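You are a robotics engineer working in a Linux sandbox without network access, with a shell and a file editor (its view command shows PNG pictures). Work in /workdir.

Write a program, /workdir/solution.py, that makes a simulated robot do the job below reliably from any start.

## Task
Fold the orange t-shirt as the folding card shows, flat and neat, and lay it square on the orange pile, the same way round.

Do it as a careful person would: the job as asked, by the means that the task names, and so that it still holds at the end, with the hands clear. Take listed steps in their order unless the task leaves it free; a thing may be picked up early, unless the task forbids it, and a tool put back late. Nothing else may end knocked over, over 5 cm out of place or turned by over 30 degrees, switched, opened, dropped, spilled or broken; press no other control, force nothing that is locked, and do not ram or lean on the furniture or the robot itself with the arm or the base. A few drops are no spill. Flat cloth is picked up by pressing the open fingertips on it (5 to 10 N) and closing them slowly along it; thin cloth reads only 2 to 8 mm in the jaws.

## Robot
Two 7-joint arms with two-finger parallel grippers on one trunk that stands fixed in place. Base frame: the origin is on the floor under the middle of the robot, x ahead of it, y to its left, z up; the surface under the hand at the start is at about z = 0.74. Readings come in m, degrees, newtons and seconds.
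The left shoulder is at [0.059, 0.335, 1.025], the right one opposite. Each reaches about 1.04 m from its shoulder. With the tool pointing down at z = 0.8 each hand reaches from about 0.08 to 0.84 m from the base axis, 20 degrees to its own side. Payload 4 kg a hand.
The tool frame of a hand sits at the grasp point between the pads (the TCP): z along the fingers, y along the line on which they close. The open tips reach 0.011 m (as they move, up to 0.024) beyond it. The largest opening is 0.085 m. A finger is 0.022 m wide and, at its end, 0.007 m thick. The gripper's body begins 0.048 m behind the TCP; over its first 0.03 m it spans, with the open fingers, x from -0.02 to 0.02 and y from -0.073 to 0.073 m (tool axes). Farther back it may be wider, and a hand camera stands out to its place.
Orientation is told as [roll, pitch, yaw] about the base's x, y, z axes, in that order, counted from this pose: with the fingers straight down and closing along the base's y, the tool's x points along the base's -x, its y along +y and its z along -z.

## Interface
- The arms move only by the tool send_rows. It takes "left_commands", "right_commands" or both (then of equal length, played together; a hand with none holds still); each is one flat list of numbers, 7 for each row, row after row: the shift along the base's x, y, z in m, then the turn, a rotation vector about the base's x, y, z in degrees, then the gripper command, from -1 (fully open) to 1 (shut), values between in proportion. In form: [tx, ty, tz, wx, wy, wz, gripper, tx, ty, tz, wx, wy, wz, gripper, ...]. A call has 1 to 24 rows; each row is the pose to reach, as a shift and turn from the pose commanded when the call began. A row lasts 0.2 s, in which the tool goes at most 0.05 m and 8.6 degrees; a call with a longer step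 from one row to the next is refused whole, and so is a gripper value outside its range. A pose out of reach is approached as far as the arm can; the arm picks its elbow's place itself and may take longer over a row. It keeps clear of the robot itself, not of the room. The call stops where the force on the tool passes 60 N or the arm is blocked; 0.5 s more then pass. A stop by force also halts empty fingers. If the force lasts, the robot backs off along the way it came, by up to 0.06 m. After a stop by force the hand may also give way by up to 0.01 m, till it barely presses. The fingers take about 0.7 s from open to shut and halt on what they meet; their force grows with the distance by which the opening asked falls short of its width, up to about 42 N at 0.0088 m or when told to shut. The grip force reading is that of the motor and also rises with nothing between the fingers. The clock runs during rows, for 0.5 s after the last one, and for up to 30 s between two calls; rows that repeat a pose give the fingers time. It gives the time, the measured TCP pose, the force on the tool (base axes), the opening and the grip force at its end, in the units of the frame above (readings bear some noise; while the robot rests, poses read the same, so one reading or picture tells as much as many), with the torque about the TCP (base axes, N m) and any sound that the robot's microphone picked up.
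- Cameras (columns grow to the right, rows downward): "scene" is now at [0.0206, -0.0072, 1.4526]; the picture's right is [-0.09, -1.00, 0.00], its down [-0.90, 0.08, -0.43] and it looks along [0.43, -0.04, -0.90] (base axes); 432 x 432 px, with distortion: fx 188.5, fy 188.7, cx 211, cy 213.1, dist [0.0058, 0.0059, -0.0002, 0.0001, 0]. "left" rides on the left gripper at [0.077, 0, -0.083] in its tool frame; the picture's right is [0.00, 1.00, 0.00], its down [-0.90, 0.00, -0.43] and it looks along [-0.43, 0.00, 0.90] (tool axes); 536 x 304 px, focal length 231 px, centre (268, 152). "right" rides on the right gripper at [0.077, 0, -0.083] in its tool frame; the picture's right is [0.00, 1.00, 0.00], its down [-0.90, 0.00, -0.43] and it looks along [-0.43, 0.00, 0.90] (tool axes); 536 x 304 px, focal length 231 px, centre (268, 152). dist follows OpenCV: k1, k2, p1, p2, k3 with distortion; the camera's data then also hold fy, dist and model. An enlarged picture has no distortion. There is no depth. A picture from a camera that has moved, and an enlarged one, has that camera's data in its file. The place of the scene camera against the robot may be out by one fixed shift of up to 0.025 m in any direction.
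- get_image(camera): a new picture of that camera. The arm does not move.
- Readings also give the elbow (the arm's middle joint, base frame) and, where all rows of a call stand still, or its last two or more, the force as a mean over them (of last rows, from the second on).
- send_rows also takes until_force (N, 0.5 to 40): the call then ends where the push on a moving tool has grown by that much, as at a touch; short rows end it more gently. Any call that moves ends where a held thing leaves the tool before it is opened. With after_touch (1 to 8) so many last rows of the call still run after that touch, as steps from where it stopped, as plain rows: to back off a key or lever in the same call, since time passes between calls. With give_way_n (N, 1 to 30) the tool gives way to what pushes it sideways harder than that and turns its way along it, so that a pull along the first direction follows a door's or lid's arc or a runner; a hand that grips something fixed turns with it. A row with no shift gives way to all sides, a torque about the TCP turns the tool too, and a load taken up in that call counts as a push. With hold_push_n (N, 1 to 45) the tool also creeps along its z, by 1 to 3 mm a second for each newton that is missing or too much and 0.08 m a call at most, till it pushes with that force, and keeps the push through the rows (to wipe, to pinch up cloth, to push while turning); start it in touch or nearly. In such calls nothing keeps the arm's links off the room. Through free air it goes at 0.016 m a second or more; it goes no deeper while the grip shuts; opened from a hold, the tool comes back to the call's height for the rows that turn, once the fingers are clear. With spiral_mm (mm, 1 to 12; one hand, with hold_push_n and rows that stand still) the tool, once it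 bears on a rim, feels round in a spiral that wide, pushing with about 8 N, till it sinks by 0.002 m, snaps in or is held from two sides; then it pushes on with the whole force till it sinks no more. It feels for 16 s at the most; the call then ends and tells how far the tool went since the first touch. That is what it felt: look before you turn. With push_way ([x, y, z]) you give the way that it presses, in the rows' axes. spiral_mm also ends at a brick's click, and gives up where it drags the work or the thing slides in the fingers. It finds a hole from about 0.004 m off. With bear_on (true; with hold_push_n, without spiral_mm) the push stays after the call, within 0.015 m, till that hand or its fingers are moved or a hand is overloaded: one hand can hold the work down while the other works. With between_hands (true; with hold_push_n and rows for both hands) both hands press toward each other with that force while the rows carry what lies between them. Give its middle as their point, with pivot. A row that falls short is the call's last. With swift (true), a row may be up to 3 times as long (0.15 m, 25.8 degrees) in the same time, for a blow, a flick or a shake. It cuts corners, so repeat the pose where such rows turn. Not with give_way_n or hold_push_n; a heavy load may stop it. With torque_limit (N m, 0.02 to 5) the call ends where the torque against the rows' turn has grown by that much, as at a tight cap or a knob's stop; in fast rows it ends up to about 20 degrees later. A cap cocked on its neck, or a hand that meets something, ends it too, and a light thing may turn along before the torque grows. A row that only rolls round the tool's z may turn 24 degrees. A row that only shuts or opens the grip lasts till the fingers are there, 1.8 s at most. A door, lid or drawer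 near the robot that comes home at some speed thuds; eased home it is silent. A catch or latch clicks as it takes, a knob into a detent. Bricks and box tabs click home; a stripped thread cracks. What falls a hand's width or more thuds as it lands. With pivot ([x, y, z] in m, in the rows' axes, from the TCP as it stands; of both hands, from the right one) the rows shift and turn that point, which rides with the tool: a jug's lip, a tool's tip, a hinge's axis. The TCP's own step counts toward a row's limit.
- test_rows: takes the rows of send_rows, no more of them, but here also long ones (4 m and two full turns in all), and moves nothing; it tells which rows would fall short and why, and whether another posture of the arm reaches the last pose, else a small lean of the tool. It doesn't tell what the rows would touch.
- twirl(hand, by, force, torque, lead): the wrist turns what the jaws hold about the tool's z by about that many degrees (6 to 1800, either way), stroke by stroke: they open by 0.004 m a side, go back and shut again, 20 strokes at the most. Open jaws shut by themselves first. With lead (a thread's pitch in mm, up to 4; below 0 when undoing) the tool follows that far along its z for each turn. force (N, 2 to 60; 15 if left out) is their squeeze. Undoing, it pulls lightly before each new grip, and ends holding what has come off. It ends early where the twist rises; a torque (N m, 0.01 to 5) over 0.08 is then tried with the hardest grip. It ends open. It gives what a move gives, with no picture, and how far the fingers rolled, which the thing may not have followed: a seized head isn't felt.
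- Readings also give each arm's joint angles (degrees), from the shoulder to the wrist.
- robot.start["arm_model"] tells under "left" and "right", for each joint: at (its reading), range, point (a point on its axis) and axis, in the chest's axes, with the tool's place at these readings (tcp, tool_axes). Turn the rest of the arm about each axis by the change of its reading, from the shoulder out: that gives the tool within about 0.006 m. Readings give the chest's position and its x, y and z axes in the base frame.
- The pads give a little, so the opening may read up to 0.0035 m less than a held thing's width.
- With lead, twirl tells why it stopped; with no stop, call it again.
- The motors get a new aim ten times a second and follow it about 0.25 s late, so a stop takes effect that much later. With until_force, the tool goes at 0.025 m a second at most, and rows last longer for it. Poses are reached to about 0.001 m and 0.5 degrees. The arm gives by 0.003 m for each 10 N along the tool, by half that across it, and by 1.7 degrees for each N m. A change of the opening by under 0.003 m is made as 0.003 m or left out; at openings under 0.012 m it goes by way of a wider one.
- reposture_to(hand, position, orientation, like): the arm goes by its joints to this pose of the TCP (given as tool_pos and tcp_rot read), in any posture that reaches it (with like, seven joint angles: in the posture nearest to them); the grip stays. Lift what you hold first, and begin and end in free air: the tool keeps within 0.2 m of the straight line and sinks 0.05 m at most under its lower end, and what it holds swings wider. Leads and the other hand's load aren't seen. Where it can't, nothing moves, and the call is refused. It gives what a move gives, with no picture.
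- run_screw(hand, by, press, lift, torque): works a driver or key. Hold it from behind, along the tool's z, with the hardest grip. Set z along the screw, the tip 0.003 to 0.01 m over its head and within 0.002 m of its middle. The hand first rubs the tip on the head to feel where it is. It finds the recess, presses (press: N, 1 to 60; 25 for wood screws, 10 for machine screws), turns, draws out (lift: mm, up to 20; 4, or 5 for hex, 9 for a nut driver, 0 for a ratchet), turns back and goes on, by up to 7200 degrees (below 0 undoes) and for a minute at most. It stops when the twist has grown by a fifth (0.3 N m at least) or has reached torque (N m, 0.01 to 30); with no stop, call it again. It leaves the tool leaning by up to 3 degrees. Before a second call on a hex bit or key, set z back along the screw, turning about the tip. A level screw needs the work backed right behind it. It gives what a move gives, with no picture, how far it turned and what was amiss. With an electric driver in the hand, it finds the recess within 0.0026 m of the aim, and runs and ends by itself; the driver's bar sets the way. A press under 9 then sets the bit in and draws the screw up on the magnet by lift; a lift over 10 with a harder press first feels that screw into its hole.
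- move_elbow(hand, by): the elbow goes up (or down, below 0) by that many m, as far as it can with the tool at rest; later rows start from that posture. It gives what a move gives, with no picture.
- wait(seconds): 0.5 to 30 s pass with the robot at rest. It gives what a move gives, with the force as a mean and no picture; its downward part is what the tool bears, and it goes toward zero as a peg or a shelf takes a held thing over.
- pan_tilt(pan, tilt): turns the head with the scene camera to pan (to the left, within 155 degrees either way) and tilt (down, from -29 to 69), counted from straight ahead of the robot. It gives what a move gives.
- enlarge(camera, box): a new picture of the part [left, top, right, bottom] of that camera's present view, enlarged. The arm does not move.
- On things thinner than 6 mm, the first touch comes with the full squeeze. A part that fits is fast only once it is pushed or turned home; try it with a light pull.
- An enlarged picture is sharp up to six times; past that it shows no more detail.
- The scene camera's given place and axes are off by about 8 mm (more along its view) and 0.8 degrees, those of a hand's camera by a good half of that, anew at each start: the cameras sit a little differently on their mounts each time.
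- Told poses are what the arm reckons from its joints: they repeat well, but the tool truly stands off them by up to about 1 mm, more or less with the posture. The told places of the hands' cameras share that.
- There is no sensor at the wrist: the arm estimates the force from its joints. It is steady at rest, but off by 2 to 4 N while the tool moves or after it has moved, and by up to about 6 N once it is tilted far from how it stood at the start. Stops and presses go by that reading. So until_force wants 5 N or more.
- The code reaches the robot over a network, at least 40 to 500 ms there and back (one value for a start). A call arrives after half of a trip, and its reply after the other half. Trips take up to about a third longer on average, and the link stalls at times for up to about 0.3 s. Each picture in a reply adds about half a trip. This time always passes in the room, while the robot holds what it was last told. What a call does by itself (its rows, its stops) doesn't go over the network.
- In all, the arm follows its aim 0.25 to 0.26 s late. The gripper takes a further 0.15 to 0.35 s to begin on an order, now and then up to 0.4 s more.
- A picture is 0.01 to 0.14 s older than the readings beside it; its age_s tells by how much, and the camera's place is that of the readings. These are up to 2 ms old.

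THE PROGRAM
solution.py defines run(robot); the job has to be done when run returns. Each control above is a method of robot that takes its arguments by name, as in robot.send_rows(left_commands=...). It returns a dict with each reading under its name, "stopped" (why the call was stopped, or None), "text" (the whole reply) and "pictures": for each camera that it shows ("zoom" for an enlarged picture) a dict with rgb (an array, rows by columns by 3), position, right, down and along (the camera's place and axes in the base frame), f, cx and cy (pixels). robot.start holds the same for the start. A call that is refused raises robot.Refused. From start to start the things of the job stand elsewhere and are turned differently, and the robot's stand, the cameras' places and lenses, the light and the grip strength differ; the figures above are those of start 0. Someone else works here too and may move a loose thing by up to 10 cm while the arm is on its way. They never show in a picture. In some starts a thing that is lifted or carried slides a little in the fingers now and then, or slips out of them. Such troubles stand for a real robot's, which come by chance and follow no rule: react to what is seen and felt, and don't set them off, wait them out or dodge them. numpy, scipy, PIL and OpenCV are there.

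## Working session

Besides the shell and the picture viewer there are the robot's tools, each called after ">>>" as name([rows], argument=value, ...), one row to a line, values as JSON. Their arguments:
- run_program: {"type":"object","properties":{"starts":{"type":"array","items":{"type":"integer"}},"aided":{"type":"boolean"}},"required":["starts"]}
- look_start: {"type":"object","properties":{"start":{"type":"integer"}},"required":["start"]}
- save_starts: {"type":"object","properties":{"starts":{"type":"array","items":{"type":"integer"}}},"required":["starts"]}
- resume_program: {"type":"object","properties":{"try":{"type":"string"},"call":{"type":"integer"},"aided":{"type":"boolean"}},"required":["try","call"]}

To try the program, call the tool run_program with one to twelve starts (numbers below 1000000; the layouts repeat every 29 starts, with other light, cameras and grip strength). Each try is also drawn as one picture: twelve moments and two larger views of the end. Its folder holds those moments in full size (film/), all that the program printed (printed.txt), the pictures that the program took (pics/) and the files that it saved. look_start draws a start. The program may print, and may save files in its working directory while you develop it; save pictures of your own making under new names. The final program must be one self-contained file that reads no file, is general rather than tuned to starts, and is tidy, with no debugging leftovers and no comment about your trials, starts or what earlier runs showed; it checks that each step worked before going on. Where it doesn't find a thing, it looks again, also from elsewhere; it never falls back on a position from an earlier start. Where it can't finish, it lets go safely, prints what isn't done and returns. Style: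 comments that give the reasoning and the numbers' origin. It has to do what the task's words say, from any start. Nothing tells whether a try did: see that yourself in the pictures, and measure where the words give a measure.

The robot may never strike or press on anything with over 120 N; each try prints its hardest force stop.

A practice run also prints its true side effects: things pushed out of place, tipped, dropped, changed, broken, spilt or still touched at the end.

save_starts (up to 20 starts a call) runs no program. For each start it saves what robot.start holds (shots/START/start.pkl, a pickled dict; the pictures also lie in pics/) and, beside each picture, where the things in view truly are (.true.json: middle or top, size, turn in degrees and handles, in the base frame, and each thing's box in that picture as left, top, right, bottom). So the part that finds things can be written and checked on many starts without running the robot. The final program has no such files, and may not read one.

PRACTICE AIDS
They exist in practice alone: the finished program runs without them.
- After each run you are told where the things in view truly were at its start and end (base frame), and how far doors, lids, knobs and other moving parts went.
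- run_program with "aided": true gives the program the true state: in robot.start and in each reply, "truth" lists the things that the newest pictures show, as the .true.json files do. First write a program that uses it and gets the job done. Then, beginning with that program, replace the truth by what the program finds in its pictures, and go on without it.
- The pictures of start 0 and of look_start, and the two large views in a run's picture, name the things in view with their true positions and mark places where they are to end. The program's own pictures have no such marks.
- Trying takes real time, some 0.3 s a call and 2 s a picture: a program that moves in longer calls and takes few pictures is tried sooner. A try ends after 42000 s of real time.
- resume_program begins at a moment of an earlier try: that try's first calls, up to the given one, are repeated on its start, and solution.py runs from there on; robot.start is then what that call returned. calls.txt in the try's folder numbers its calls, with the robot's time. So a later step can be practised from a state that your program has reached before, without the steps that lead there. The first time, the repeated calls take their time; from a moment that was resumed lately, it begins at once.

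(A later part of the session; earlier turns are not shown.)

```bash
cd /workdir; sed -n 1,420p solution.py
```

```text
"""Fold the orange t-shirt as its card shows and lay it on the orange pile.

The card reads: 1 face down, 2 sides and sleeves in, 3 hem to collar, 4 turn over, pile; 18 x 22 cm,
front and collar on top, size and edges 17 mm off at most. The shirt is found face up with its hem
to the robot. Both hands make each step together, from a fresh picture, and a picture after the step
tells whether it has to be made again. Lengths are in m, angles in degrees, forces in N.
"""
from collections import namedtuple
from contextlib import suppress

import cv2
import numpy as np
from scipy.ndimage import map_coordinates
from scipy.spatial.transform import Rotation

HANDS = ("left", "right")
SIDE = {"left": 1, "right": -1}
AHEAD, LEFT, UP = np.eye(3)

# From the robot's description. Hands are placed by their fingertips, since these meet the cloth.
FINGERS_DOWN = np.diag([-1.0, 1.0, -1.0])           # the tool's axes at roll = pitch = yaw = 0
TABLE = 0.74
FULL_OPENING = 0.085
TIP = 0.024                                         # shut tips reach this far beyond the TCP,
TIP_RETREAT = 0.013                                 # wide open ones this much less
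HALF_FINGER = 0.011                                 # half a finger's width
HAND_CAMERA = np.array([0.077, 0, -0.083 - TIP])    # from the fingertips, in tool axes

# From the arm model: the wrist lies 0.31 behind the TCP. Upper arm (0.42) and forearm (0.314) put it
# 0.24 to 0.734 from the shoulder within the elbow's range; some 0.02 is kept spare at either end.
WRIST = 0.31 + TIP
NEAREST, FARTHEST = 0.265, 0.715
# The third joint chooses the elbow's place: the right one keeps in, since a wall stands on that
# side, and the left one leans out to leave room when both hands work on the left.
ELBOW_LEAN = {"left": -20, "right": 5}

# The spread shirt's outline, measured flat, as (from the hem, from the middle line): hem, armpit,
# cuff, shoulder seam, collar tip, neck.
HALF_SHIRT = np.array([(0, 0), (0, 0.166), (0.258, 0.167), (0.248, 0.203), (0.337, 0.258),
                       (0.349, 0.245), (0.395, 0.165), (0.433, 0.072), (0.448, 0.054),
                       (0.438, 0.04), (0.433, 0)])
LENGTH, NECK, HALF_BODY, COLLAR_TIP = 0.448, 0.433, 0.166, 0.054
CENTROID = 0.235    # that outline's centre of area, from the hem

# From the card: the folded shirt's length and width, and how far its edges may be off.
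FOLDED = np.array([0.22, 0.18])
ALLOWED = 0.017
FOLD_LINE = FOLDED[1] / 2
# The pile is two folded shirts of 0.021 each.
PILE_HEIGHT = 0.042
CLEARANCE = 0.035   # of the hanging packet over it: room for the cloth to sag

# Pan and tilt of the head: the table's middle (twice, as the arms may hide it at first), then to
# either side and farther out.
HEAD_AIMS = ((12, 58), (12, 58), (-15, 55), (40, 55), (12, 42))

Pose = namedtuple("Pose", "tip R opening")

# A pinch straddles an edge: the inner finger lands on the cloth, `depth` inside the edge, the outer
# one on the table just outside, so that every layer ends between them. The hand tilts by about the
# cloth's thickness over the opening, to touch with both. More layers want a deeper bite.
Grip = namedtuple("Grip", "depth opening tilt thickness")
SHOULDER_GRIP = Grip(0.017, 0.025, 2, 0.002)
CORNER_GRIP = Grip(0.021, 0.026, 3, 0.002)
CUFF_GRIP = Grip(0.024, 0.030, 3, 0.002)
HEM_GRIP = Grip(0.027, 0.031, 7, 0.004)
PINCH_FORCE = 6     # the task gives 5 to 10 for flat cloth
CREASE_FORCE = 20   # a firm press, a third of the force at which the robot stops
HOLDS = 0.0014      # thin cloth reads about 0.002 or more in the jaws, empty ones next to nothing

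# The last fold is a loop some 0.035 high, which a pinch from above would crumple. So the hands, tilted
# and open wide, slide their lower fingers a little way under it; shut, they hold it `depth` deep. They
# stand `wide` off its middle, with the wrists rolled apart to clear each other.
Scoop = namedtuple("Scoop", "tilt opening under depth wide roll")
SCOOP = Scoop(tilt=35, opening=0.06, under=0.015, depth=0.045, wide=0.055, roll=28)


class Trouble(Exception):
    """The job cannot go on."""


class Slip(Trouble):
    """The robot has ended a call because cloth left a hand."""


# ---------------------------------------------------------------- geometry

def turn(axis, degrees):
    axis = np.asarray(axis, float)
    return Rotation.from_rotvec(axis / np.linalg.norm(axis) * np.radians(degrees)).as_matrix()


def upright(yaw):
    return turn(UP, yaw) @ FINGERS_DOWN


def closing_along(way, about):
    """Fingers down and closing along `way`; of the two such yaws, the one nearer to `about`."""
    yaw = np.degrees(np.arctan2(way[1], way[0])) - 90
    return upright(about + (yaw - about + 90) % 180 - 90)


class Frame:
    """Level axes on a piece of cloth: `along` points to its collar, `across` to the left of that."""

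    def __init__(self, origin, yaw):
        self.origin, self.yaw, self.R = np.array(origin, float), yaw, turn(UP, yaw)
        self.along, self.across = self.R[:, 0], self.R[:, 1]

    def at(self, along, across=0.0, up=0.0):
        return self.origin + np.stack(np.broadcast_arrays(along, across, up), -1) @ self.R.T

    def local(self, points):
        return (points - self.origin) @ self.R


def robust_fit(misfit, spread, scales):
    """The x that makes misfit(x) small, x being expected within `spread` of zero.

    Gauss-Newton with Cauchy weights: misfits beyond the scale count little, so wrinkles and hidden
    edges do not pull the fit. The scales go from coarse to fine. Neighbouring points of an outline
    err alike, so all of them together count as 100 independent ones.
    """
    spread = np.asarray(spread, float)
    x = np.zeros(len(spread))
    for scale in scales:
        for _ in range(5):
            r = misfit(x)
            slope = np.stack([(misfit(x + 0.02 * d) - r) / 0.02 for d in np.diag(spread)], 1)
            weighted = slope.T * (100 / len(r) / (scale ** 2 + r ** 2))
            x = x - spread * np.linalg.solve(weighted @ slope + np.eye(len(x)), weighted @ r + x / spread)
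    return x


# ------------------------------------------------------------------ seeing

def balanced(rgb):
    """The picture without its colour cast: its palest sixth, which is the white table, made grey."""
    some = rgb[::4, ::4].reshape(-1, 3)
    paleness = some.min(1)
    white = np.median(some[paleness >= np.quantile(paleness, 5 / 6)], 0).clip(1)
    return (rgb * (white.min() / white).astype(np.float32)).astype(np.uint8)


class View:
    """A picture with its pinhole camera. Fine work uses enlarged ones, which have no distortion."""

    def __init__(self, picture):
        self.rgb = balanced(picture["rgb"])
        self.place = np.array(picture["position"], float)
        self.axes = np.array([picture[k] for k in ("right", "down", "along")], float)
        self.focal = np.array([picture["f"], picture.get("fy", picture["f"])])
        self.centre = np.array([picture["cx"], picture["cy"]])

    def corrected(self, error):
        """The same view with the mount's error (shift, then turn in rad; camera axes) put right."""
        view = object.__new__(View)
        view.__dict__.update(self.__dict__)
        view.place = self.place + error[:3] @ self.axes
        view.axes = Rotation.from_rotvec(error[3:]).as_matrix() @ self.axes
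        return view

    def pixels(self, points):
        seen = (points - self.place) @ self.axes.T
        return seen[..., :2] / np.maximum(seen[..., 2:], 1e-3) * self.focal + self.centre

    def points(self, pixels, z):
        """Where the pixels' rays meet the level plane at height z."""
        flat = (pixels - self.centre) / self.focal
        rays = flat @ self.axes[:2] + self.axes[2]
        return self.place + rays * ((z - self.place[2]) / rays[..., 2:])


# Ratios make the colours independent of the light. Cloth and print are both strongly saturated
# ((r - b) / r about 0.7); (g - b) / (r - b) is 0.4 for the cloth and 0.8 for the lemon on its front,
# with wood in between.
def is_orange(rgb):
    r, g, b = np.moveaxis(rgb.astype(np.float32), -1, 0)
    return (r - b > 0.4 * r) & (g - b < 0.53 * (r - b)) & (r > 22)


def is_yellow(rgb):
    r, g, b = np.moveaxis(rgb.astype(np.float32), -1, 0)
    return (r - b > 0.42 * r) & (g - b > 0.7 * (r - b)) & (r > 50)


class Plan:
    """A view redrawn as a map, a cell to the millimetre, of a square of the plane at height z."""

    CELL = 0.001

    def __init__(self, view, middle, half, z):
        self.middle, self.half, self.z = middle, half, z
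        self.corner = np.asarray(middle[:2]) - half
        cells = np.arange(0, 2 * half, self.CELL)
        x, y = np.meshgrid(self.corner[0] + cells, self.corner[1] + cells, indexing="ij")
        pixels = view.pixels(np.stack([x, y, np.full_like(x, z)], -1)).astype(np.float32)
        self.rgb = cv2.remap(cv2.GaussianBlur(view.rgb, (3, 3), 0.6), pixels, None, cv2.INTER_LINEAR)
        self.orange = cv2.morphologyEx(is_orange(self.rgb).astype(np.uint8), cv2.MORPH_OPEN, np.ones((3, 3)))

    def to_points(self, cells):
        flat = self.corner + np.asarray(cells) * self.CELL
        return np.concatenate([flat, np.full(flat.shape[:-1] + (1,), self.z)], -1)

    def things(self):
        """The pieces of orange cloth, largest first.

        Each grows from a core 0.025 inside the orange, which parts a sleeve from the pile that it
        touches. The least area, 0.015 m2, is well under a folded shirt's 0.04 and over that of the
        card's drawings.
        """
        solid = np.zeros_like(self.orange)
        rims, _ = cv2.findContours(self.orange, cv2.RETR_EXTERNAL, cv2.CHAIN_APPROX_NONE)
        cv2.drawContours(solid, rims, -1, 1, -1)
        cores = (cv2.distanceTransform(solid, cv2.DIST_L2, 5) * self.CELL > 0.025).astype(np.uint8)
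        gap, owner = cv2.distanceTransformWithLabels(1 - cores, cv2.DIST_L2, 5)
        masks = ((owner == label) & (solid > 0) & (gap * self.CELL < 0.07) for label in np.unique(owner[cores > 0]))
        found = [Patch(self, mask.astype(np.uint8)) for mask in masks if mask.sum() * self.CELL ** 2 > 0.015]
        return sorted(found, key=lambda patch: -patch.area)


class Patch:
    """One piece of cloth on a plan. `print` is the middle of the lemon, or None if the back is up."""

    def __init__(self, plan, mask):
        self.plan, self.mask = plan, mask
        cells = np.argwhere(mask)
        self.area = len(cells) * plan.CELL ** 2
        self.middle = plan.to_points(cells.mean(0))
        line = max(cv2.findContours(mask, cv2.RETR_EXTERNAL, cv2.CHAIN_APPROX_NONE)[0], key=len)
        self.outline = plan.to_points(line[:, 0, ::-1])
        self.field = plan.CELL * (cv2.distanceTransform(1 - mask, cv2.DIST_L2, 5)
                                  - cv2.distanceTransform(mask, cv2.DIST_L2, 5))
        # The lemon covers some 0.004 m2; a fifth of that is more than stray pixels make.
        yellow = np.argwhere(is_yellow(plan.rgb) & (self.field < -0.005))
        self.print_area = len(yellow) * plan.CELL ** 2
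        self.print = plan.to_points(yellow.mean(0)) if self.print_area > 0.0008 else None

    def outside(self, points):
        """How far the points lie outside the outline (below zero: inside)."""
        cells = (np.asarray(points)[..., :2] - self.plan.corner) / self.plan.CELL
        gaps = map_coordinates(self.field, cells.reshape(-1, 2).T, order=1, mode="nearest")
        return gaps.reshape(cells.shape[:-1])

    def farthest(self, way, near):
        """The corner that points in the direction `way`, on the outline around the point `near`."""
        gap = np.linalg.norm(self.outline - near, axis=1)
        rim = self.outline[gap < max(0.06, gap.min() + 0.02)]
        return rim[rim @ way > (rim @ way).max() - 0.002 * np.linalg.norm(way)].mean(0)

    def reach(self, start, way):
        """How far the cloth goes from `start` in the direction `way`."""
        steps = np.arange(0, 0.5, 0.0005)
        return steps[np.argmax(self.outside(start + steps[:, None] * way) > 0)]

    def sides(self, frame, *alongs):
        """The right and the left edge as `across` in the frame, averaged over these places along it."""
        return np.array([np.mean([side * self.reach(frame.at(along), side * frame.across) for along in alongs])
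                         for side in (-1, 1)])


def collar_middle(patch, shirt):
    """Where across the shirt's frame the collar's two tips centre. A tip may be curled under, so
    they are believed only as far as a spread shirt can be askew."""
    tips = [patch.farthest(shirt.along + 0.15 * side * shirt.across, shirt.at(LENGTH, side * COLLAR_TIP))
            for side in (1, -1)]
    return shirt.local(np.mean(tips, 0))[1].clip(-0.012, 0.012)


def find_neck(patch, frame):
    """(along, across) of the neck of a folded shirt that lies about on the frame, or None.

    The neck is a notch in the far edge: by HALF_SHIRT that steps up 0.01 between 0.04 and 0.05 to either
    side. The steps' sum is blind to a slant of the whole edge; a quarter of its full size is asked for.
    """
    across, middles = np.arange(-0.1, 0.1, 0.001), np.arange(-0.045, 0.045, 0.001)
    edge = np.array([0.05 + patch.reach(frame.at(0.05, place), frame.along) for place in across])

    def level(offset):
        return np.mean([np.interp(middles + offset + d, across, edge) for d in np.linspace(-0.004, 0.004, 5)], 0)

    steps = sum(np.minimum(level(side * 0.051) - level(side * 0.034), 0.01) for side in (1, -1))
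    if steps.max() < 0.005:
        return None
    middle = middles[steps > steps.max() - 0.002].mean()
    return np.array([np.interp(middle, across, edge), middle])


def table_edge(patch, shirt):
    """The x of the table's near edge: from the hem toward the robot, where the picture turns dark."""
    plan, start = patch.plan, shirt.at(0.03)
    row, column = ((start[:2] - plan.corner) / plan.CELL).astype(int).clip(20, len(plan.rgb) - 20)
    red = np.median(plan.rgb[row::-1, column - 20:column + 20, 0], 1)
    return start[0] - plan.CELL * np.argmax(np.r_[red < 0.6 * np.median(red[:20]), True])


def shirt_outline(right=-1.0, left=1.0):
    """Points on the shirt's outline, (along, across), with the sides folded in at `right`, `left`."""
    corners = np.vstack([HALF_SHIRT, HALF_SHIRT[-2::-1] * [1, -1]])
    run = np.r_[0, np.cumsum(np.linalg.norm(np.diff(corners, axis=0), axis=1))]
    along, across = (np.interp(np.arange(0, run[-1], 0.005), run, c) for c in corners.T)
    return along, across.clip(right, left)


def fit_shirt(patch, yaw, right=-1.0, left=1.0, hint=None):
    """The frame, from the middle of the hem, in which the shirt's outline best fits the patch.

    A rough fit starts from the patch's middle and `yaw`. The fine one leaves out sleeves and folded
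    edges, which may lie anyhow, and is also made from the frame `hint`; the better of the two wins.
    """
    along, across = shirt_outline(right, left)
    moments = cv2.moments(np.c_[along, across].astype(np.float32))
    middle = np.array([moments["m10"], moments["m01"], 0]) / moments["m00"]

    def misfit(frame, used):
        return patch.outside(frame.at(along[used], across[used]))

    def fitted(start, used, scales):
        def frame(x):
            centre = start.at(*middle) + [x[0], x[1], 0]
            return Frame(centre - turn(UP, start.yaw + x[2]) @ middle, start.yaw + x[2])
        return frame(robust_fit(lambda x: misfit(frame(x), used), [0.05, 0.05, 20], scales))

    rough = fitted(Frame([*patch.middle[:2], TABLE] - turn(UP, yaw) @ middle, yaw), slice(None), (0.03, 0.01))
    body = (across > right) & (across < left) & (np.abs(across) < 0.17)
    fits = [fitted(start, body, (0.008, 0.003)) for start in (rough, hint) if start is not None]
    return min(fits, key=lambda fit: np.abs(misfit(fit, body)).clip(0, 0.01).mean())


def fit_strip(patch, yaw, span):
    """The frame on the middle line of a straight-sided patch that points roughly at `yaw`, judged
    within `span` of its middle."""
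    frame = Frame([*patch.middle[:2], TABLE], yaw)
    along = np.linspace(-span, span, 15)
    for _ in range(3):
        slope, shift = np.polyfit(along, [patch.sides(frame, s).mean() for s in along], 1)
        frame = Frame(frame.at(0, shift), frame.yaw + np.degrees(slope))
    return frame


# ------------------------------------------------------------------ moving

class Arm:
    """One arm's kinematics, from the model that the robot gives."""

    def __init__(self, model, chest):
        self.angles = np.array(model["at"], float)
        self.points = np.array(model["point"]) + chest
        self.axes = np.array(model["axis"], float)
        self.limits = np.array(model["range"], float)
        self.tcp = np.array(model["tcp"]) + chest
        self.R = Rotation.from_matrix(np.array(model["tool_axes"]).T).as_matrix()
        self.shoulder = np.array([self.points[1][0], self.points[0][1], self.points[1][2]])

    def forward(self, angles):
        """The TCP, the tool's axes, and a point on each joint with its axis."""
        R, shift, points, axes = np.eye(3), np.zeros(3), [], []
        for point, axis, change in zip(self.points, self.axes, angles - self.angles):
            points.append(R @ point + shift)
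            axes.append(R @ axis)
            step = turn(axes[-1], change)
            R, shift = step @ R, step @ (shift - points[-1]) + points[-1]
        return R @ self.tcp + shift, R @ self.R, np.array(points), np.array(axes)

    def posture(self, side, tcp, R, lean):
        """Joint angles for a pose, elbow up and the third joint held at `lean` (damped least squares,
        begun from three rolls of the wrist, as only one may lie within its range)."""
        wrist = tcp - (WRIST - TIP) * R[:, 2] - self.shoulder
        heading = np.degrees(np.arctan2(wrist[1], wrist[0]))
        results = []
        for roll in (-120, 0, 120):
            angles = np.array([-side * heading, 30, lean, 90, 0, 60, roll])
            for _ in range(30):
                at, axes_now, points, axes = self.forward(angles)
                error = np.r_[tcp - at, 0.3 * Rotation.from_matrix(R @ axes_now.T).as_rotvec()]
                jacobian = np.vstack([np.cross(axes, at - points).T, 0.3 * axes.T])
                jacobian[:, 2] = 0
                step = jacobian.T @ np.linalg.solve(jacobian @ jacobian.T + 1e-4 * np.eye(6), error)
                step *= 0.3 / max(0.3, np.abs(step).max())
                angles = np.clip(angles + np.degrees(step), *self.limits.T)
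            results.append((np.linalg.norm(error), angles))
        return min(results, key=lambda result: result[0])[1]

    def strain(self, tip, R):
        """By how much this pose wants the wrist too near to the shoulder or too far from it."""
        distance = np.linalg.norm(tip - WRIST * R[:, 2] - self.shoulder)
        return max(NEAREST - distance, distance - FARTHEST, 0)

    def leant(self, tip, R, axis=None):
        """R, leant about the fingertips by as little as brings the pose within reach."""
        if axis is None:
            axis = np.cross(R[:, 2], tip - self.shoulder)
        options = (turn(axis, degrees) @ R for degrees in sorted(range(-60, 61), key=abs))
        return min(options, key=lambda option: self.strain(tip, option))


class Rig:
    """The robot in terms of fingertip poses and corrected views. A stopped move raises Trouble."""

    def __init__(self, robot):
        self.robot, self.now = robot, dict(robot.start)
        chest = np.array(self.now["chest position"])
        self.arms = {hand: Arm(self.now["arm_model"][hand], chest) for hand in HANDS}
        self.asked = {hand: self.opening(hand) for hand in HANDS}
        self.errors = {camera: np.zeros(6) for camera in ("scene",) + HANDS}
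        self.scene = None

    def call(self, name, **arguments):
        reply = getattr(self.robot, name)(**arguments)
        self.now.update(reply)
        return reply

    def opening(self, hand):
        return self.now[hand + "_opening"]

    def both_hold(self):
        return all(self.asked[hand] == 0 and self.opening(hand) > HOLDS for hand in HANDS)

    def pose(self, hand):
        R = Rotation.from_euler("xyz", self.now[hand + "_tcp_rot"], degrees=True).as_matrix() @ FINGERS_DOWN
```

```bash
cd /workdir; sed -n 420,800p solution.py
```

```text
        R = Rotation.from_euler("xyz", self.now[hand + "_tcp_rot"], degrees=True).as_matrix() @ FINGERS_DOWN
        return Pose(np.array(self.now[hand + "_tool_pos"]) + TIP * R[:, 2], R, self.asked[hand])

    def play(self, paths, **options):
        """Send {hand: poses}, a pose to the row, in calls of at most 24 rows."""
        count = len(next(iter(paths.values())))
        for part in np.array_split(np.arange(count), -(-count // 24)):
            rows = {}
            for hand, path in paths.items():
                start, numbers = self.pose(hand), []
                for tip, R, opening in (path[i] for i in part):
                    numbers += [*(tip - start.tip - TIP * (R[:, 2] - start.R[:, 2])),
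                                *Rotation.from_matrix(R @ start.R.T).as_rotvec(degrees=True),
                                np.clip(1 - 2 * opening / FULL_OPENING, -1, 1)]
                    self.asked[hand] = opening
                rows[hand + "_commands"] = [float(number) for number in numbers]
            stopped = self.call("send_rows", **rows, **options)["stopped"]
            if stopped:
                raise (Slip if "left the tool" in stopped else Trouble)(stopped)

    def nearest(self, stops):
        """The index of the stop that the hands are nearest to."""
        return int(np.argmin([sum(np.linalg.norm(pose.tip - self.pose(hand).tip) for hand, pose in stop.items())
                              for stop in stops]))

    def move(self, *stops, step=0.04, halt_at_slip=False, **options):
        """Go through the stops, each {hand: pose}, on straight lines. Rows are at most `step` and 7.5
        degrees long, which keeps the TCP within the robot's 0.05 and 8.6 degrees. After a slip the move
        is finished, unless the caller wants a halt and a hand is indeed empty."""
        last = {hand: self.pose(hand) for hand in stops[0]}
        paths = {hand: [] for hand in last}
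        for stop in stops:
            stop = {hand: pose._replace(R=self.arms[hand].leant(pose.tip, pose.R)) for hand, pose in stop.items()}
            turns = {hand: Rotation.from_matrix(stop[hand].R @ last[hand].R.T) for hand in stop}
            rows = int(1 + max(max(np.linalg.norm(stop[hand].tip - last[hand].tip) / step,
                                   np.degrees(turns[hand].magnitude()) / 7.5) for hand in stop))
            for hand, (tip, R, _) in last.items():
                for share in np.arange(1, rows + 1) / rows:
                    paths[hand].append(Pose(tip + share * (stop[hand].tip - tip),
                                            Rotation.from_rotvec(share * turns[hand].as_rotvec()).as_matrix() @ R,
                                            stop[hand].opening))
            last = stop
        try:
            self.play(paths, **options)
        except Slip:
            if self.both_hold() or not halt_at_slip:
                rows = [dict(zip(paths, poses)) for poses in zip(*paths.values())]
                self.move(*rows[self.nearest(rows):], step=step, halt_at_slip=halt_at_slip, **options)

    def feel(self, *stops, force):
        """Move slowly, and tell whether a push of that force ended the move early."""
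        try:
            self.move(*stops, step=0.02, until_force=force)
        except Trouble:
            return True
        return False

    def shift(self, hands, *offsets, opening=None):
        """Go through these offsets from where the hands are, without turning."""
        poses = {hand: self.pose(hand) for hand in hands}
        self.move(*({hand: Pose(tip + offset, R, asked if opening is None else opening)
                     for hand, (tip, R, asked) in poses.items()} for offset in offsets))

    @staticmethod
    def rest_pose(hand):
        """High and to the side, where the hand hides none of the work from the scene camera. The yaw
        lies midway between those that the pinches need."""
        return Pose(np.array([0.5, 0.3 * SIDE[hand], TABLE + 0.24]), upright(-135 * SIDE[hand]), 0.04)

    def straighten(self, hand):
        """Go to the rest pose in the usual posture, if the arm is not near that: left to itself, the
        elbow drifts from move to move."""
        tip, R, _ = self.rest_pose(hand)
        tcp = tip - TIP * R[:, 2]
        angles = self.arms[hand].posture(SIDE[hand], tcp, R, ELBOW_LEAN[hand])
        if np.abs(angles - self.now[hand + "_joint angles"]).max() > 12:
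            self.call("reposture_to", hand=hand, position=tcp.tolist(), like=angles.tolist(),
                      orientation=Rotation.from_matrix(R @ FINGERS_DOWN).as_euler("xyz", degrees=True).tolist())

    def rest(self):
        """Rise clear of cloth and pile, then go to the rest poses."""
        away = [hand for hand in HANDS if np.linalg.norm(self.pose(hand).tip - self.rest_pose(hand).tip) > 0.01]
        if away:
            raised = {}
            for hand in away:
                tip, R, _ = self.pose(hand)
                raised[hand] = Pose(tip + UP * max(0, TABLE + 0.14 - tip[2]), R, 0.04)
            self.move(raised, {hand: self.rest_pose(hand) for hand in away})
            for hand in away:
                self.straighten(hand)

    def aim(self, pan, tilt):
        self.call("pan_tilt", pan=pan, tilt=tilt)
        self.scene = self.picture("scene")

    def picture(self, camera):
        return View(self.call("get_image", camera=camera)["pictures"][camera])

    def zoom(self, middle, half, camera="scene"):
        """An enlarged, corrected view of a square of the table."""
        whole = self.scene if camera == "scene" else self.picture(camera)
        square = [[middle[0] + x, middle[1] + y, TABLE] for x in (-half, half) for y in (-half, half)]
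        pixels = whole.pixels(np.array(square)).clip(0, whole.rgb.shape[1::-1])
        box = [int(edge) for edge in (*pixels.min(0), *pixels.max(0))]
        return View(self.call("enlarge", camera=camera, box=box)["pictures"]["zoom"]).corrected(self.errors[camera])

    def overhead(self, middle, half):
        """The same from the left hand's camera, right above the square, where a thing's height does not
        shift it in the picture. The lean keeps the fingers out of the middle of the view."""
        R = upright(-135) @ turn(LEFT, 15)
        self.move({"left": Pose(np.r_[middle[:2], TABLE + 0.48] - R @ HAND_CAMERA, R, FULL_OPENING)})
        return self.zoom(middle, half, "left")


# ----------------------------------------------------------------- the job

class Job:
    def __init__(self, robot):
        self.rig = Rig(robot)
        self.middle = self.pile_middle = None   # where shirt and pile were last seen or put
        self.shirt = self.pile = None           # their frames

    # -- finding things

    def search(self):
        """The spread shirt is the largest orange thing, the pile the next."""
        rig = self.rig
        rig.shift(HANDS, np.zeros(3))   # rows count from the commanded pose: make that the measured one
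        for pan, tilt in HEAD_AIMS:
            rig.aim(pan, tilt)
            things = Plan(rig.scene, (0.5, 0.1), 0.6, TABLE).things()
            if len(things) > 1:
                self.middle, self.pile_middle = things[0].middle, things[1].middle
                return
            rig.rest()
        raise Trouble("the shirt and its pile are not both to be seen")

    def calibrate(self):
        """Find the errors of the cameras' mounts, which are larger than a pinch forgives.

        All three cameras must see the shirt's outline in one place. The hands' cameras look twice, from
        two poses far apart in yaw, so that their own errors turn with them and can be told apart.
        """
        rig = self.rig
        sights = []
        for turned in (False, True):
            if turned:
                for hand in HANDS:
                    rig.straighten(hand)
            scene = rig.zoom(self.middle, 0.3)
            for shirt in Plan(scene, self.middle, 0.36, TABLE + 0.002).things()[:1]:
                for index, hand in enumerate(HANDS, 1):
                    view = rig.picture(hand)
                    plan = Plan(view, self.middle, 0.36, TABLE + 0.002)
                    for patch in plan.things()[:1]:
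                        # Where the outline borders on black it is a finger's or the picture's edge.
                        rim = patch.outline[::6]
                        cells = np.round((rim[:, :2] - plan.corner) / plan.CELL).astype(int)
                        darkest = cv2.erode(plan.rgb[..., 0], np.ones((15, 15)))[tuple(cells.T)]
                        clear = darkest > 0.55 * np.median(plan.rgb[..., 0][patch.mask > 0])
                        if clear.any():
                            sights.append((scene, shirt, view, index, view.pixels(rim[clear])))
        if not sights:
            raise Trouble("the hands' cameras do not see the shirt")

        def misfit(x):
            errors = x.reshape(3, 6)
            return np.concatenate([
                shirt.outside(scene.points(scene.corrected(errors[0]).pixels(
                    view.corrected(errors[index]).points(pixels, shirt.plan.z)), shirt.plan.z))
                for scene, shirt, view, index, pixels in sights])

        # The errors that the robot's description names: scene camera 0.008 plus a fixed shift, and
        # 0.8 degrees (0.014 rad); the hands' cameras a good half of 0.008 and of that angle.
        spread = [0.015] * 3 + [0.014] * 3 + ([0.004] * 3 + [0.008] * 3) * 2
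        rig.errors = dict(zip(rig.errors, robust_fit(misfit, spread, (0.02, 0.008, 0.003, 0.0015)).reshape(3, 6)))

    def find(self, near, half, height, views):
        """The cloth about the point `near`, as seen at `height` over the table.

        If it is missing the next view is wider, and if it lies off the middle the next one is centred on
        it. It may have been moved by 0.1, so anything within 0.16 is taken for it.
        """
        patch = None
        for view in views:
            things = Plan(view(near, half), near, half + 0.06, TABLE + height).things()
            gaps = [np.linalg.norm((thing.middle - near)[:2]) for thing in things]
            if min(gaps, default=1) > 0.16:
                half += 0.08
                continue
            patch = things[np.argmin(gaps)]
            if min(gaps) < 0.04:
                break
            near = patch.middle
        if patch is None:
            raise Trouble("the orange cloth is not to be seen any more")
        return patch

    def look(self, height=0.002, half=0.3):
        """The shirt, with the hands out of the way; `height` is that of its outline."""
        rig = self.rig
        rig.rest()
        patch = self.find(self.middle, half, height, (rig.zoom, rig.zoom, rig.overhead))
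        self.middle = patch.middle
        return patch

    def look_at_pile(self, from_above=False, height=0.75 * PILE_HEIGHT):
        """The pile. Its outline is that of the top shirt, at half that shirt's thickness."""
        rig = self.rig
        views = (rig.overhead, rig.overhead, rig.zoom) if from_above else (rig.zoom, rig.zoom, rig.overhead)
        patch = self.find(self.pile_middle, 0.17 if from_above else 0.18, height, views)
        self.pile_middle = patch.middle
        return patch

    def measure_pile(self):
        """The frame on the middle of the pile's top. The print lies in the half away from the collar."""
        patch = self.look_at_pile(from_above=True)
        if patch.print is None:
            raise Trouble("no print shows on top of the pile")
        way = patch.middle - patch.print
        frame = fit_strip(patch, np.degrees(np.arctan2(way[1], way[0])), 0.07)
        along = frame.local(patch.outline)[:, 0]
        self.pile = Frame(frame.at((along.min() + along.max()) / 2, 0, PILE_HEIGHT), frame.yaw)

    def follow_pile(self, seen):
        """Carry the pile's frame along if the pile has been moved since the scene camera saw `seen`.

        A view counts only if cloth and print have kept their areas, so that nothing hides a part; a shift
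        under 0.008 is within what the hanging shirt's shadow can make of it. Gives the newest patch.
        """
        if seen.print is None:
            return seen
        for patch in Plan(self.rig.zoom(seen.middle, 0.24), seen.middle, 0.3, seen.plan.z).things():
            whole = abs(patch.area / seen.area - 1) < 0.15 and abs(patch.print_area / seen.print_area - 1) < 0.12
            if whole and patch.print is not None and np.linalg.norm(patch.print - seen.print) > 0.008:
                pile = self.pile
                turned = fit_strip(patch, pile.yaw, 0.06).yaw - fit_strip(seen, pile.yaw, 0.06).yaw
                self.pile = Frame(patch.print + turn(UP, turned) @ (pile.origin - seen.print), pile.yaw + turned)
                self.pile_middle = patch.middle
                return patch
        return seen

    def has_moved(self, patch):
        """Whether cloth now shows (over 6 cm2, 7 mm out) where there was none. The hands hide some of it
        by now, so cloth that is missing tells nothing."""
        old = patch.plan
        new = Plan(self.rig.zoom(old.middle, old.half - 0.06), old.middle, old.half, old.z)
        fresh = (new.orange > cv2.dilate(old.orange, np.ones((15, 15)))) & (patch.field < 0.03)
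        return fresh.sum() * Plan.CELL ** 2 > 0.0006

    # -- taking hold and letting go

    def bite(self, hand, edge, inward, grip, yaw=None, roll=0):
        """The pose in which the open fingers just touch down astride the cloth's edge. A `roll` about
        the closing line leans the wrist away from the other arm and leaves both tips down."""
        R = turn(np.cross(inward, UP), grip.tilt) @ closing_along(inward, -135 * SIDE[hand] if yaw is None else yaw)
        tip = edge + inward * (grip.depth - grip.opening / 2)
        R = self.rig.arms[hand].leant(tip, turn(R[:, 1], -roll) @ R, R[:, 1])
        # Either the inner finger meets the cloth first, or the outer one's back (0.005 farther out) the
        # table. A rolled finger stands on its corner, and the tips draw back a little as they open.
        slope = np.sin(np.radians(grip.tilt))
        tip[2] = (TABLE + max(grip.thickness - grip.opening / 2 * slope, (grip.opening / 2 + 0.005) * slope)
                  + HALF_FINGER * abs(R[2, 0]) - 0.03 * max(0, grip.opening - 0.02))
        return Pose(tip, R, grip.opening)

    def pinch(self, bites):
        """Come down ever more slowly, press, and close by stages while the press is kept up."""
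        rig = self.rig
        rig.move(*({hand: pose._replace(tip=pose.tip + UP * up) for hand, pose in bites.items()}
                   for up in (0.035, 0.012, 0.003, -0.0012)))
        rig.play({hand: [rig.pose(hand)._replace(opening=opening)
                         for opening in (pose.opening, pose.opening, max(0.013, pose.opening / 2), 0)]
                  for hand, pose in bites.items()}, hold_push_n=PINCH_FORCE)

    def take(self, plan, close, height=0.002, half=0.3):
        """Look, and take the cloth with both hands; again if it has moved or a hand comes up empty.

        plan(patch) gives {hand: pose} and what else it found, which is handed on; close(poses) shuts
        the fingers there, starting from above.
        """
        rig = self.rig
        for attempt in range(4):
            patch = self.look(height, half)
            poses, found = plan(patch)
            rig.move({hand: pose._replace(tip=pose.tip + UP * 0.08) for hand, pose in poses.items()})
            if attempt < 2 and self.has_moved(patch):
                continue
            # Cloth that slips while the fingers shut is not held by all its layers, if at all.
            with suppress(Slip):
                close(poses)
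                if rig.both_hold():
                    return found
            self.let_go()
        raise Trouble("the fingers could not pick the cloth up")

    def carry(self, *legs, step=0.04):
        """Take the cloth through these lists of stops, checking the hold after each. If a hand loses it,
        go back the same way and put it down, so that it falls flat again, and give False."""
        rig = self.rig
        way = [{hand: rig.pose(hand)._replace(tip=rig.pose(hand).tip + UP * 0.008) for hand in HANDS}]
        for leg in legs:
            way += leg
            rig.move(*leg, step=step, halt_at_slip=True)
            if not rig.both_hold():
                rig.move(*way[max(0, rig.nearest(way) - 1)::-1])
                self.let_go()
                return False
        return True

    def let_go(self, onward=0.0, opening=0.03):
        """Open, and draw the finger that is under the edge out by `onward` before rising: else it would
        lift the edge with it."""
        self.rig.shift(HANDS, np.zeros(3), opening=opening)
        self.rig.shift(HANDS, onward + UP * 0.004, onward * 1.3 + UP * 0.03)

    # -- 1: face down

    def flip(self):
        """Lift the shirt by its shoulders till it hangs, set the hem down at the far side, and lay the
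        shirt toward the robot: it ends face down, collar first."""
        rig = self.rig
        # The hands take the shoulder line just beyond the seams: farther in the sleeves droop and fold
        # under, farther out the collar sags and does so.
        wide = 0.178

        def plan(patch):
            shirt = fit_shirt(patch, 0)
            tops = {hand: 0.3 + patch.reach(shirt.at(0.3, side * wide), shirt.along) for hand, side in SIDE.items()}
            bites = {hand: self.bite(hand, shirt.at(tops[hand], side * wide), -shirt.along, SHOULDER_GRIP)
                     for hand, side in SIDE.items()}
            return bites, (shirt, np.mean(list(tops.values())) - SHOULDER_GRIP.depth, table_edge(patch, shirt))

        # The shirt is to lie before the robot, or as much to the right as clears the pile with a sleeve
        # (0.258) and a finger.
        rig.rest()
        y1 = min(0.0, self.look_at_pile().outline[:, 1].min() - 0.295)
        shirt, drop, edge = self.take(plan, self.pinch)     # drop: the length that hangs below the fingers
        apart = np.linalg.norm(rig.pose("left").tip - rig.pose("right").tip)
        x0, y0 = shirt.origin[0], shirt.at(drop)[1]
        # The hem goes just far enough for the collar to end on the table, and stays short of where the
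        # collar lay: the card stands close behind that.
        hem = np.clip(edge + LENGTH, x0 + 0.4, x0 + 0.43)

        def held(x, z, pitch, share=1.0, roll=0):
            """Both hands on the shoulder line. By share 1 it has come square and to y1, and is drawn
            0.012 wider so that the collar stands up. Pitch points the fingers ahead, for reach."""
            frame = Frame([x, y0 + share * (y1 - y0), TABLE + z], shirt.yaw * (1 - share))
            return {hand: Pose(frame.at(0, side * (apart + share * 0.012) / 2),
                               turn(AHEAD, side * roll) @ turn(LEFT, -pitch) @ upright(frame.yaw - 90 * side), 0)
                    for hand, side in SIDE.items()}

        # Up on an arc about the hem, which keeps the cloth taut, till the hem hangs 0.04 clear.
        if not self.carry([held(x0 + drop - 0.015, 0.066, 0, 0.1)],
                          [held(x0 + 0.305, 0.236, 10, 0.4), held(x0 + 0.34, drop + 0.04, 25, 0.8),
                           held(hem + 0.025, drop + 0.045, 30)]):
            return
        # Down as the end of a catenary. Its level pull, as a length of cloth, is a share of the part laid:
        # 0.4 at first, to turn the hem the right way, then 0.15, well under what friction holds, so the
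        # shirt neither piles up nor slides. Rolling the hands by 17, about the shoulders' slope, tightens
        # the top edge and carries the collar ahead.
        roll, path = 17, []
        for share in (0.02, 0.08, 0.16, 0.27, 0.4, 0.54, 0.67, 0.8, 0.9):
            laid = share * drop
            hanging, pull = drop - laid, laid * np.interp(share, (0.16, 0.54), (0.4, 0.15))
            path.append(held(hem + 0.015 * (1 - share) - laid - pull * np.arcsinh(hanging / pull),
                             np.hypot(hanging, pull) - pull + 0.008, np.interp(share, (0, 0.8), (30, 0)),
                             roll=np.interp(share, (0, 0.4), (0, roll))))
        rig.move(*path, held(hem - drop, 0.013, 0, roll=roll), step=0.035)
        self.let_go(-AHEAD * 0.012, 0.035)
        self.middle = np.array([hem - CENTROID, y1, TABLE])

    def open_collar(self, missing, height):
        """Turn a collar that fell back on the shirt out again: the left hand pins the hem while the right
        one, open, sweeps under the flap at `height`. A flap doubles what is `missing` from the outline."""
        rig, shirt = self.rig, self.shirt
        R = closing_along(shirt.across, 180)

        def pin(up):    # leaning 25 to its own side, out of the other arm's way
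            return {"left": Pose(shirt.at(0.05, 0, up), turn(shirt.along, 25) @ R, 0)}

        def rake(along, up):
```

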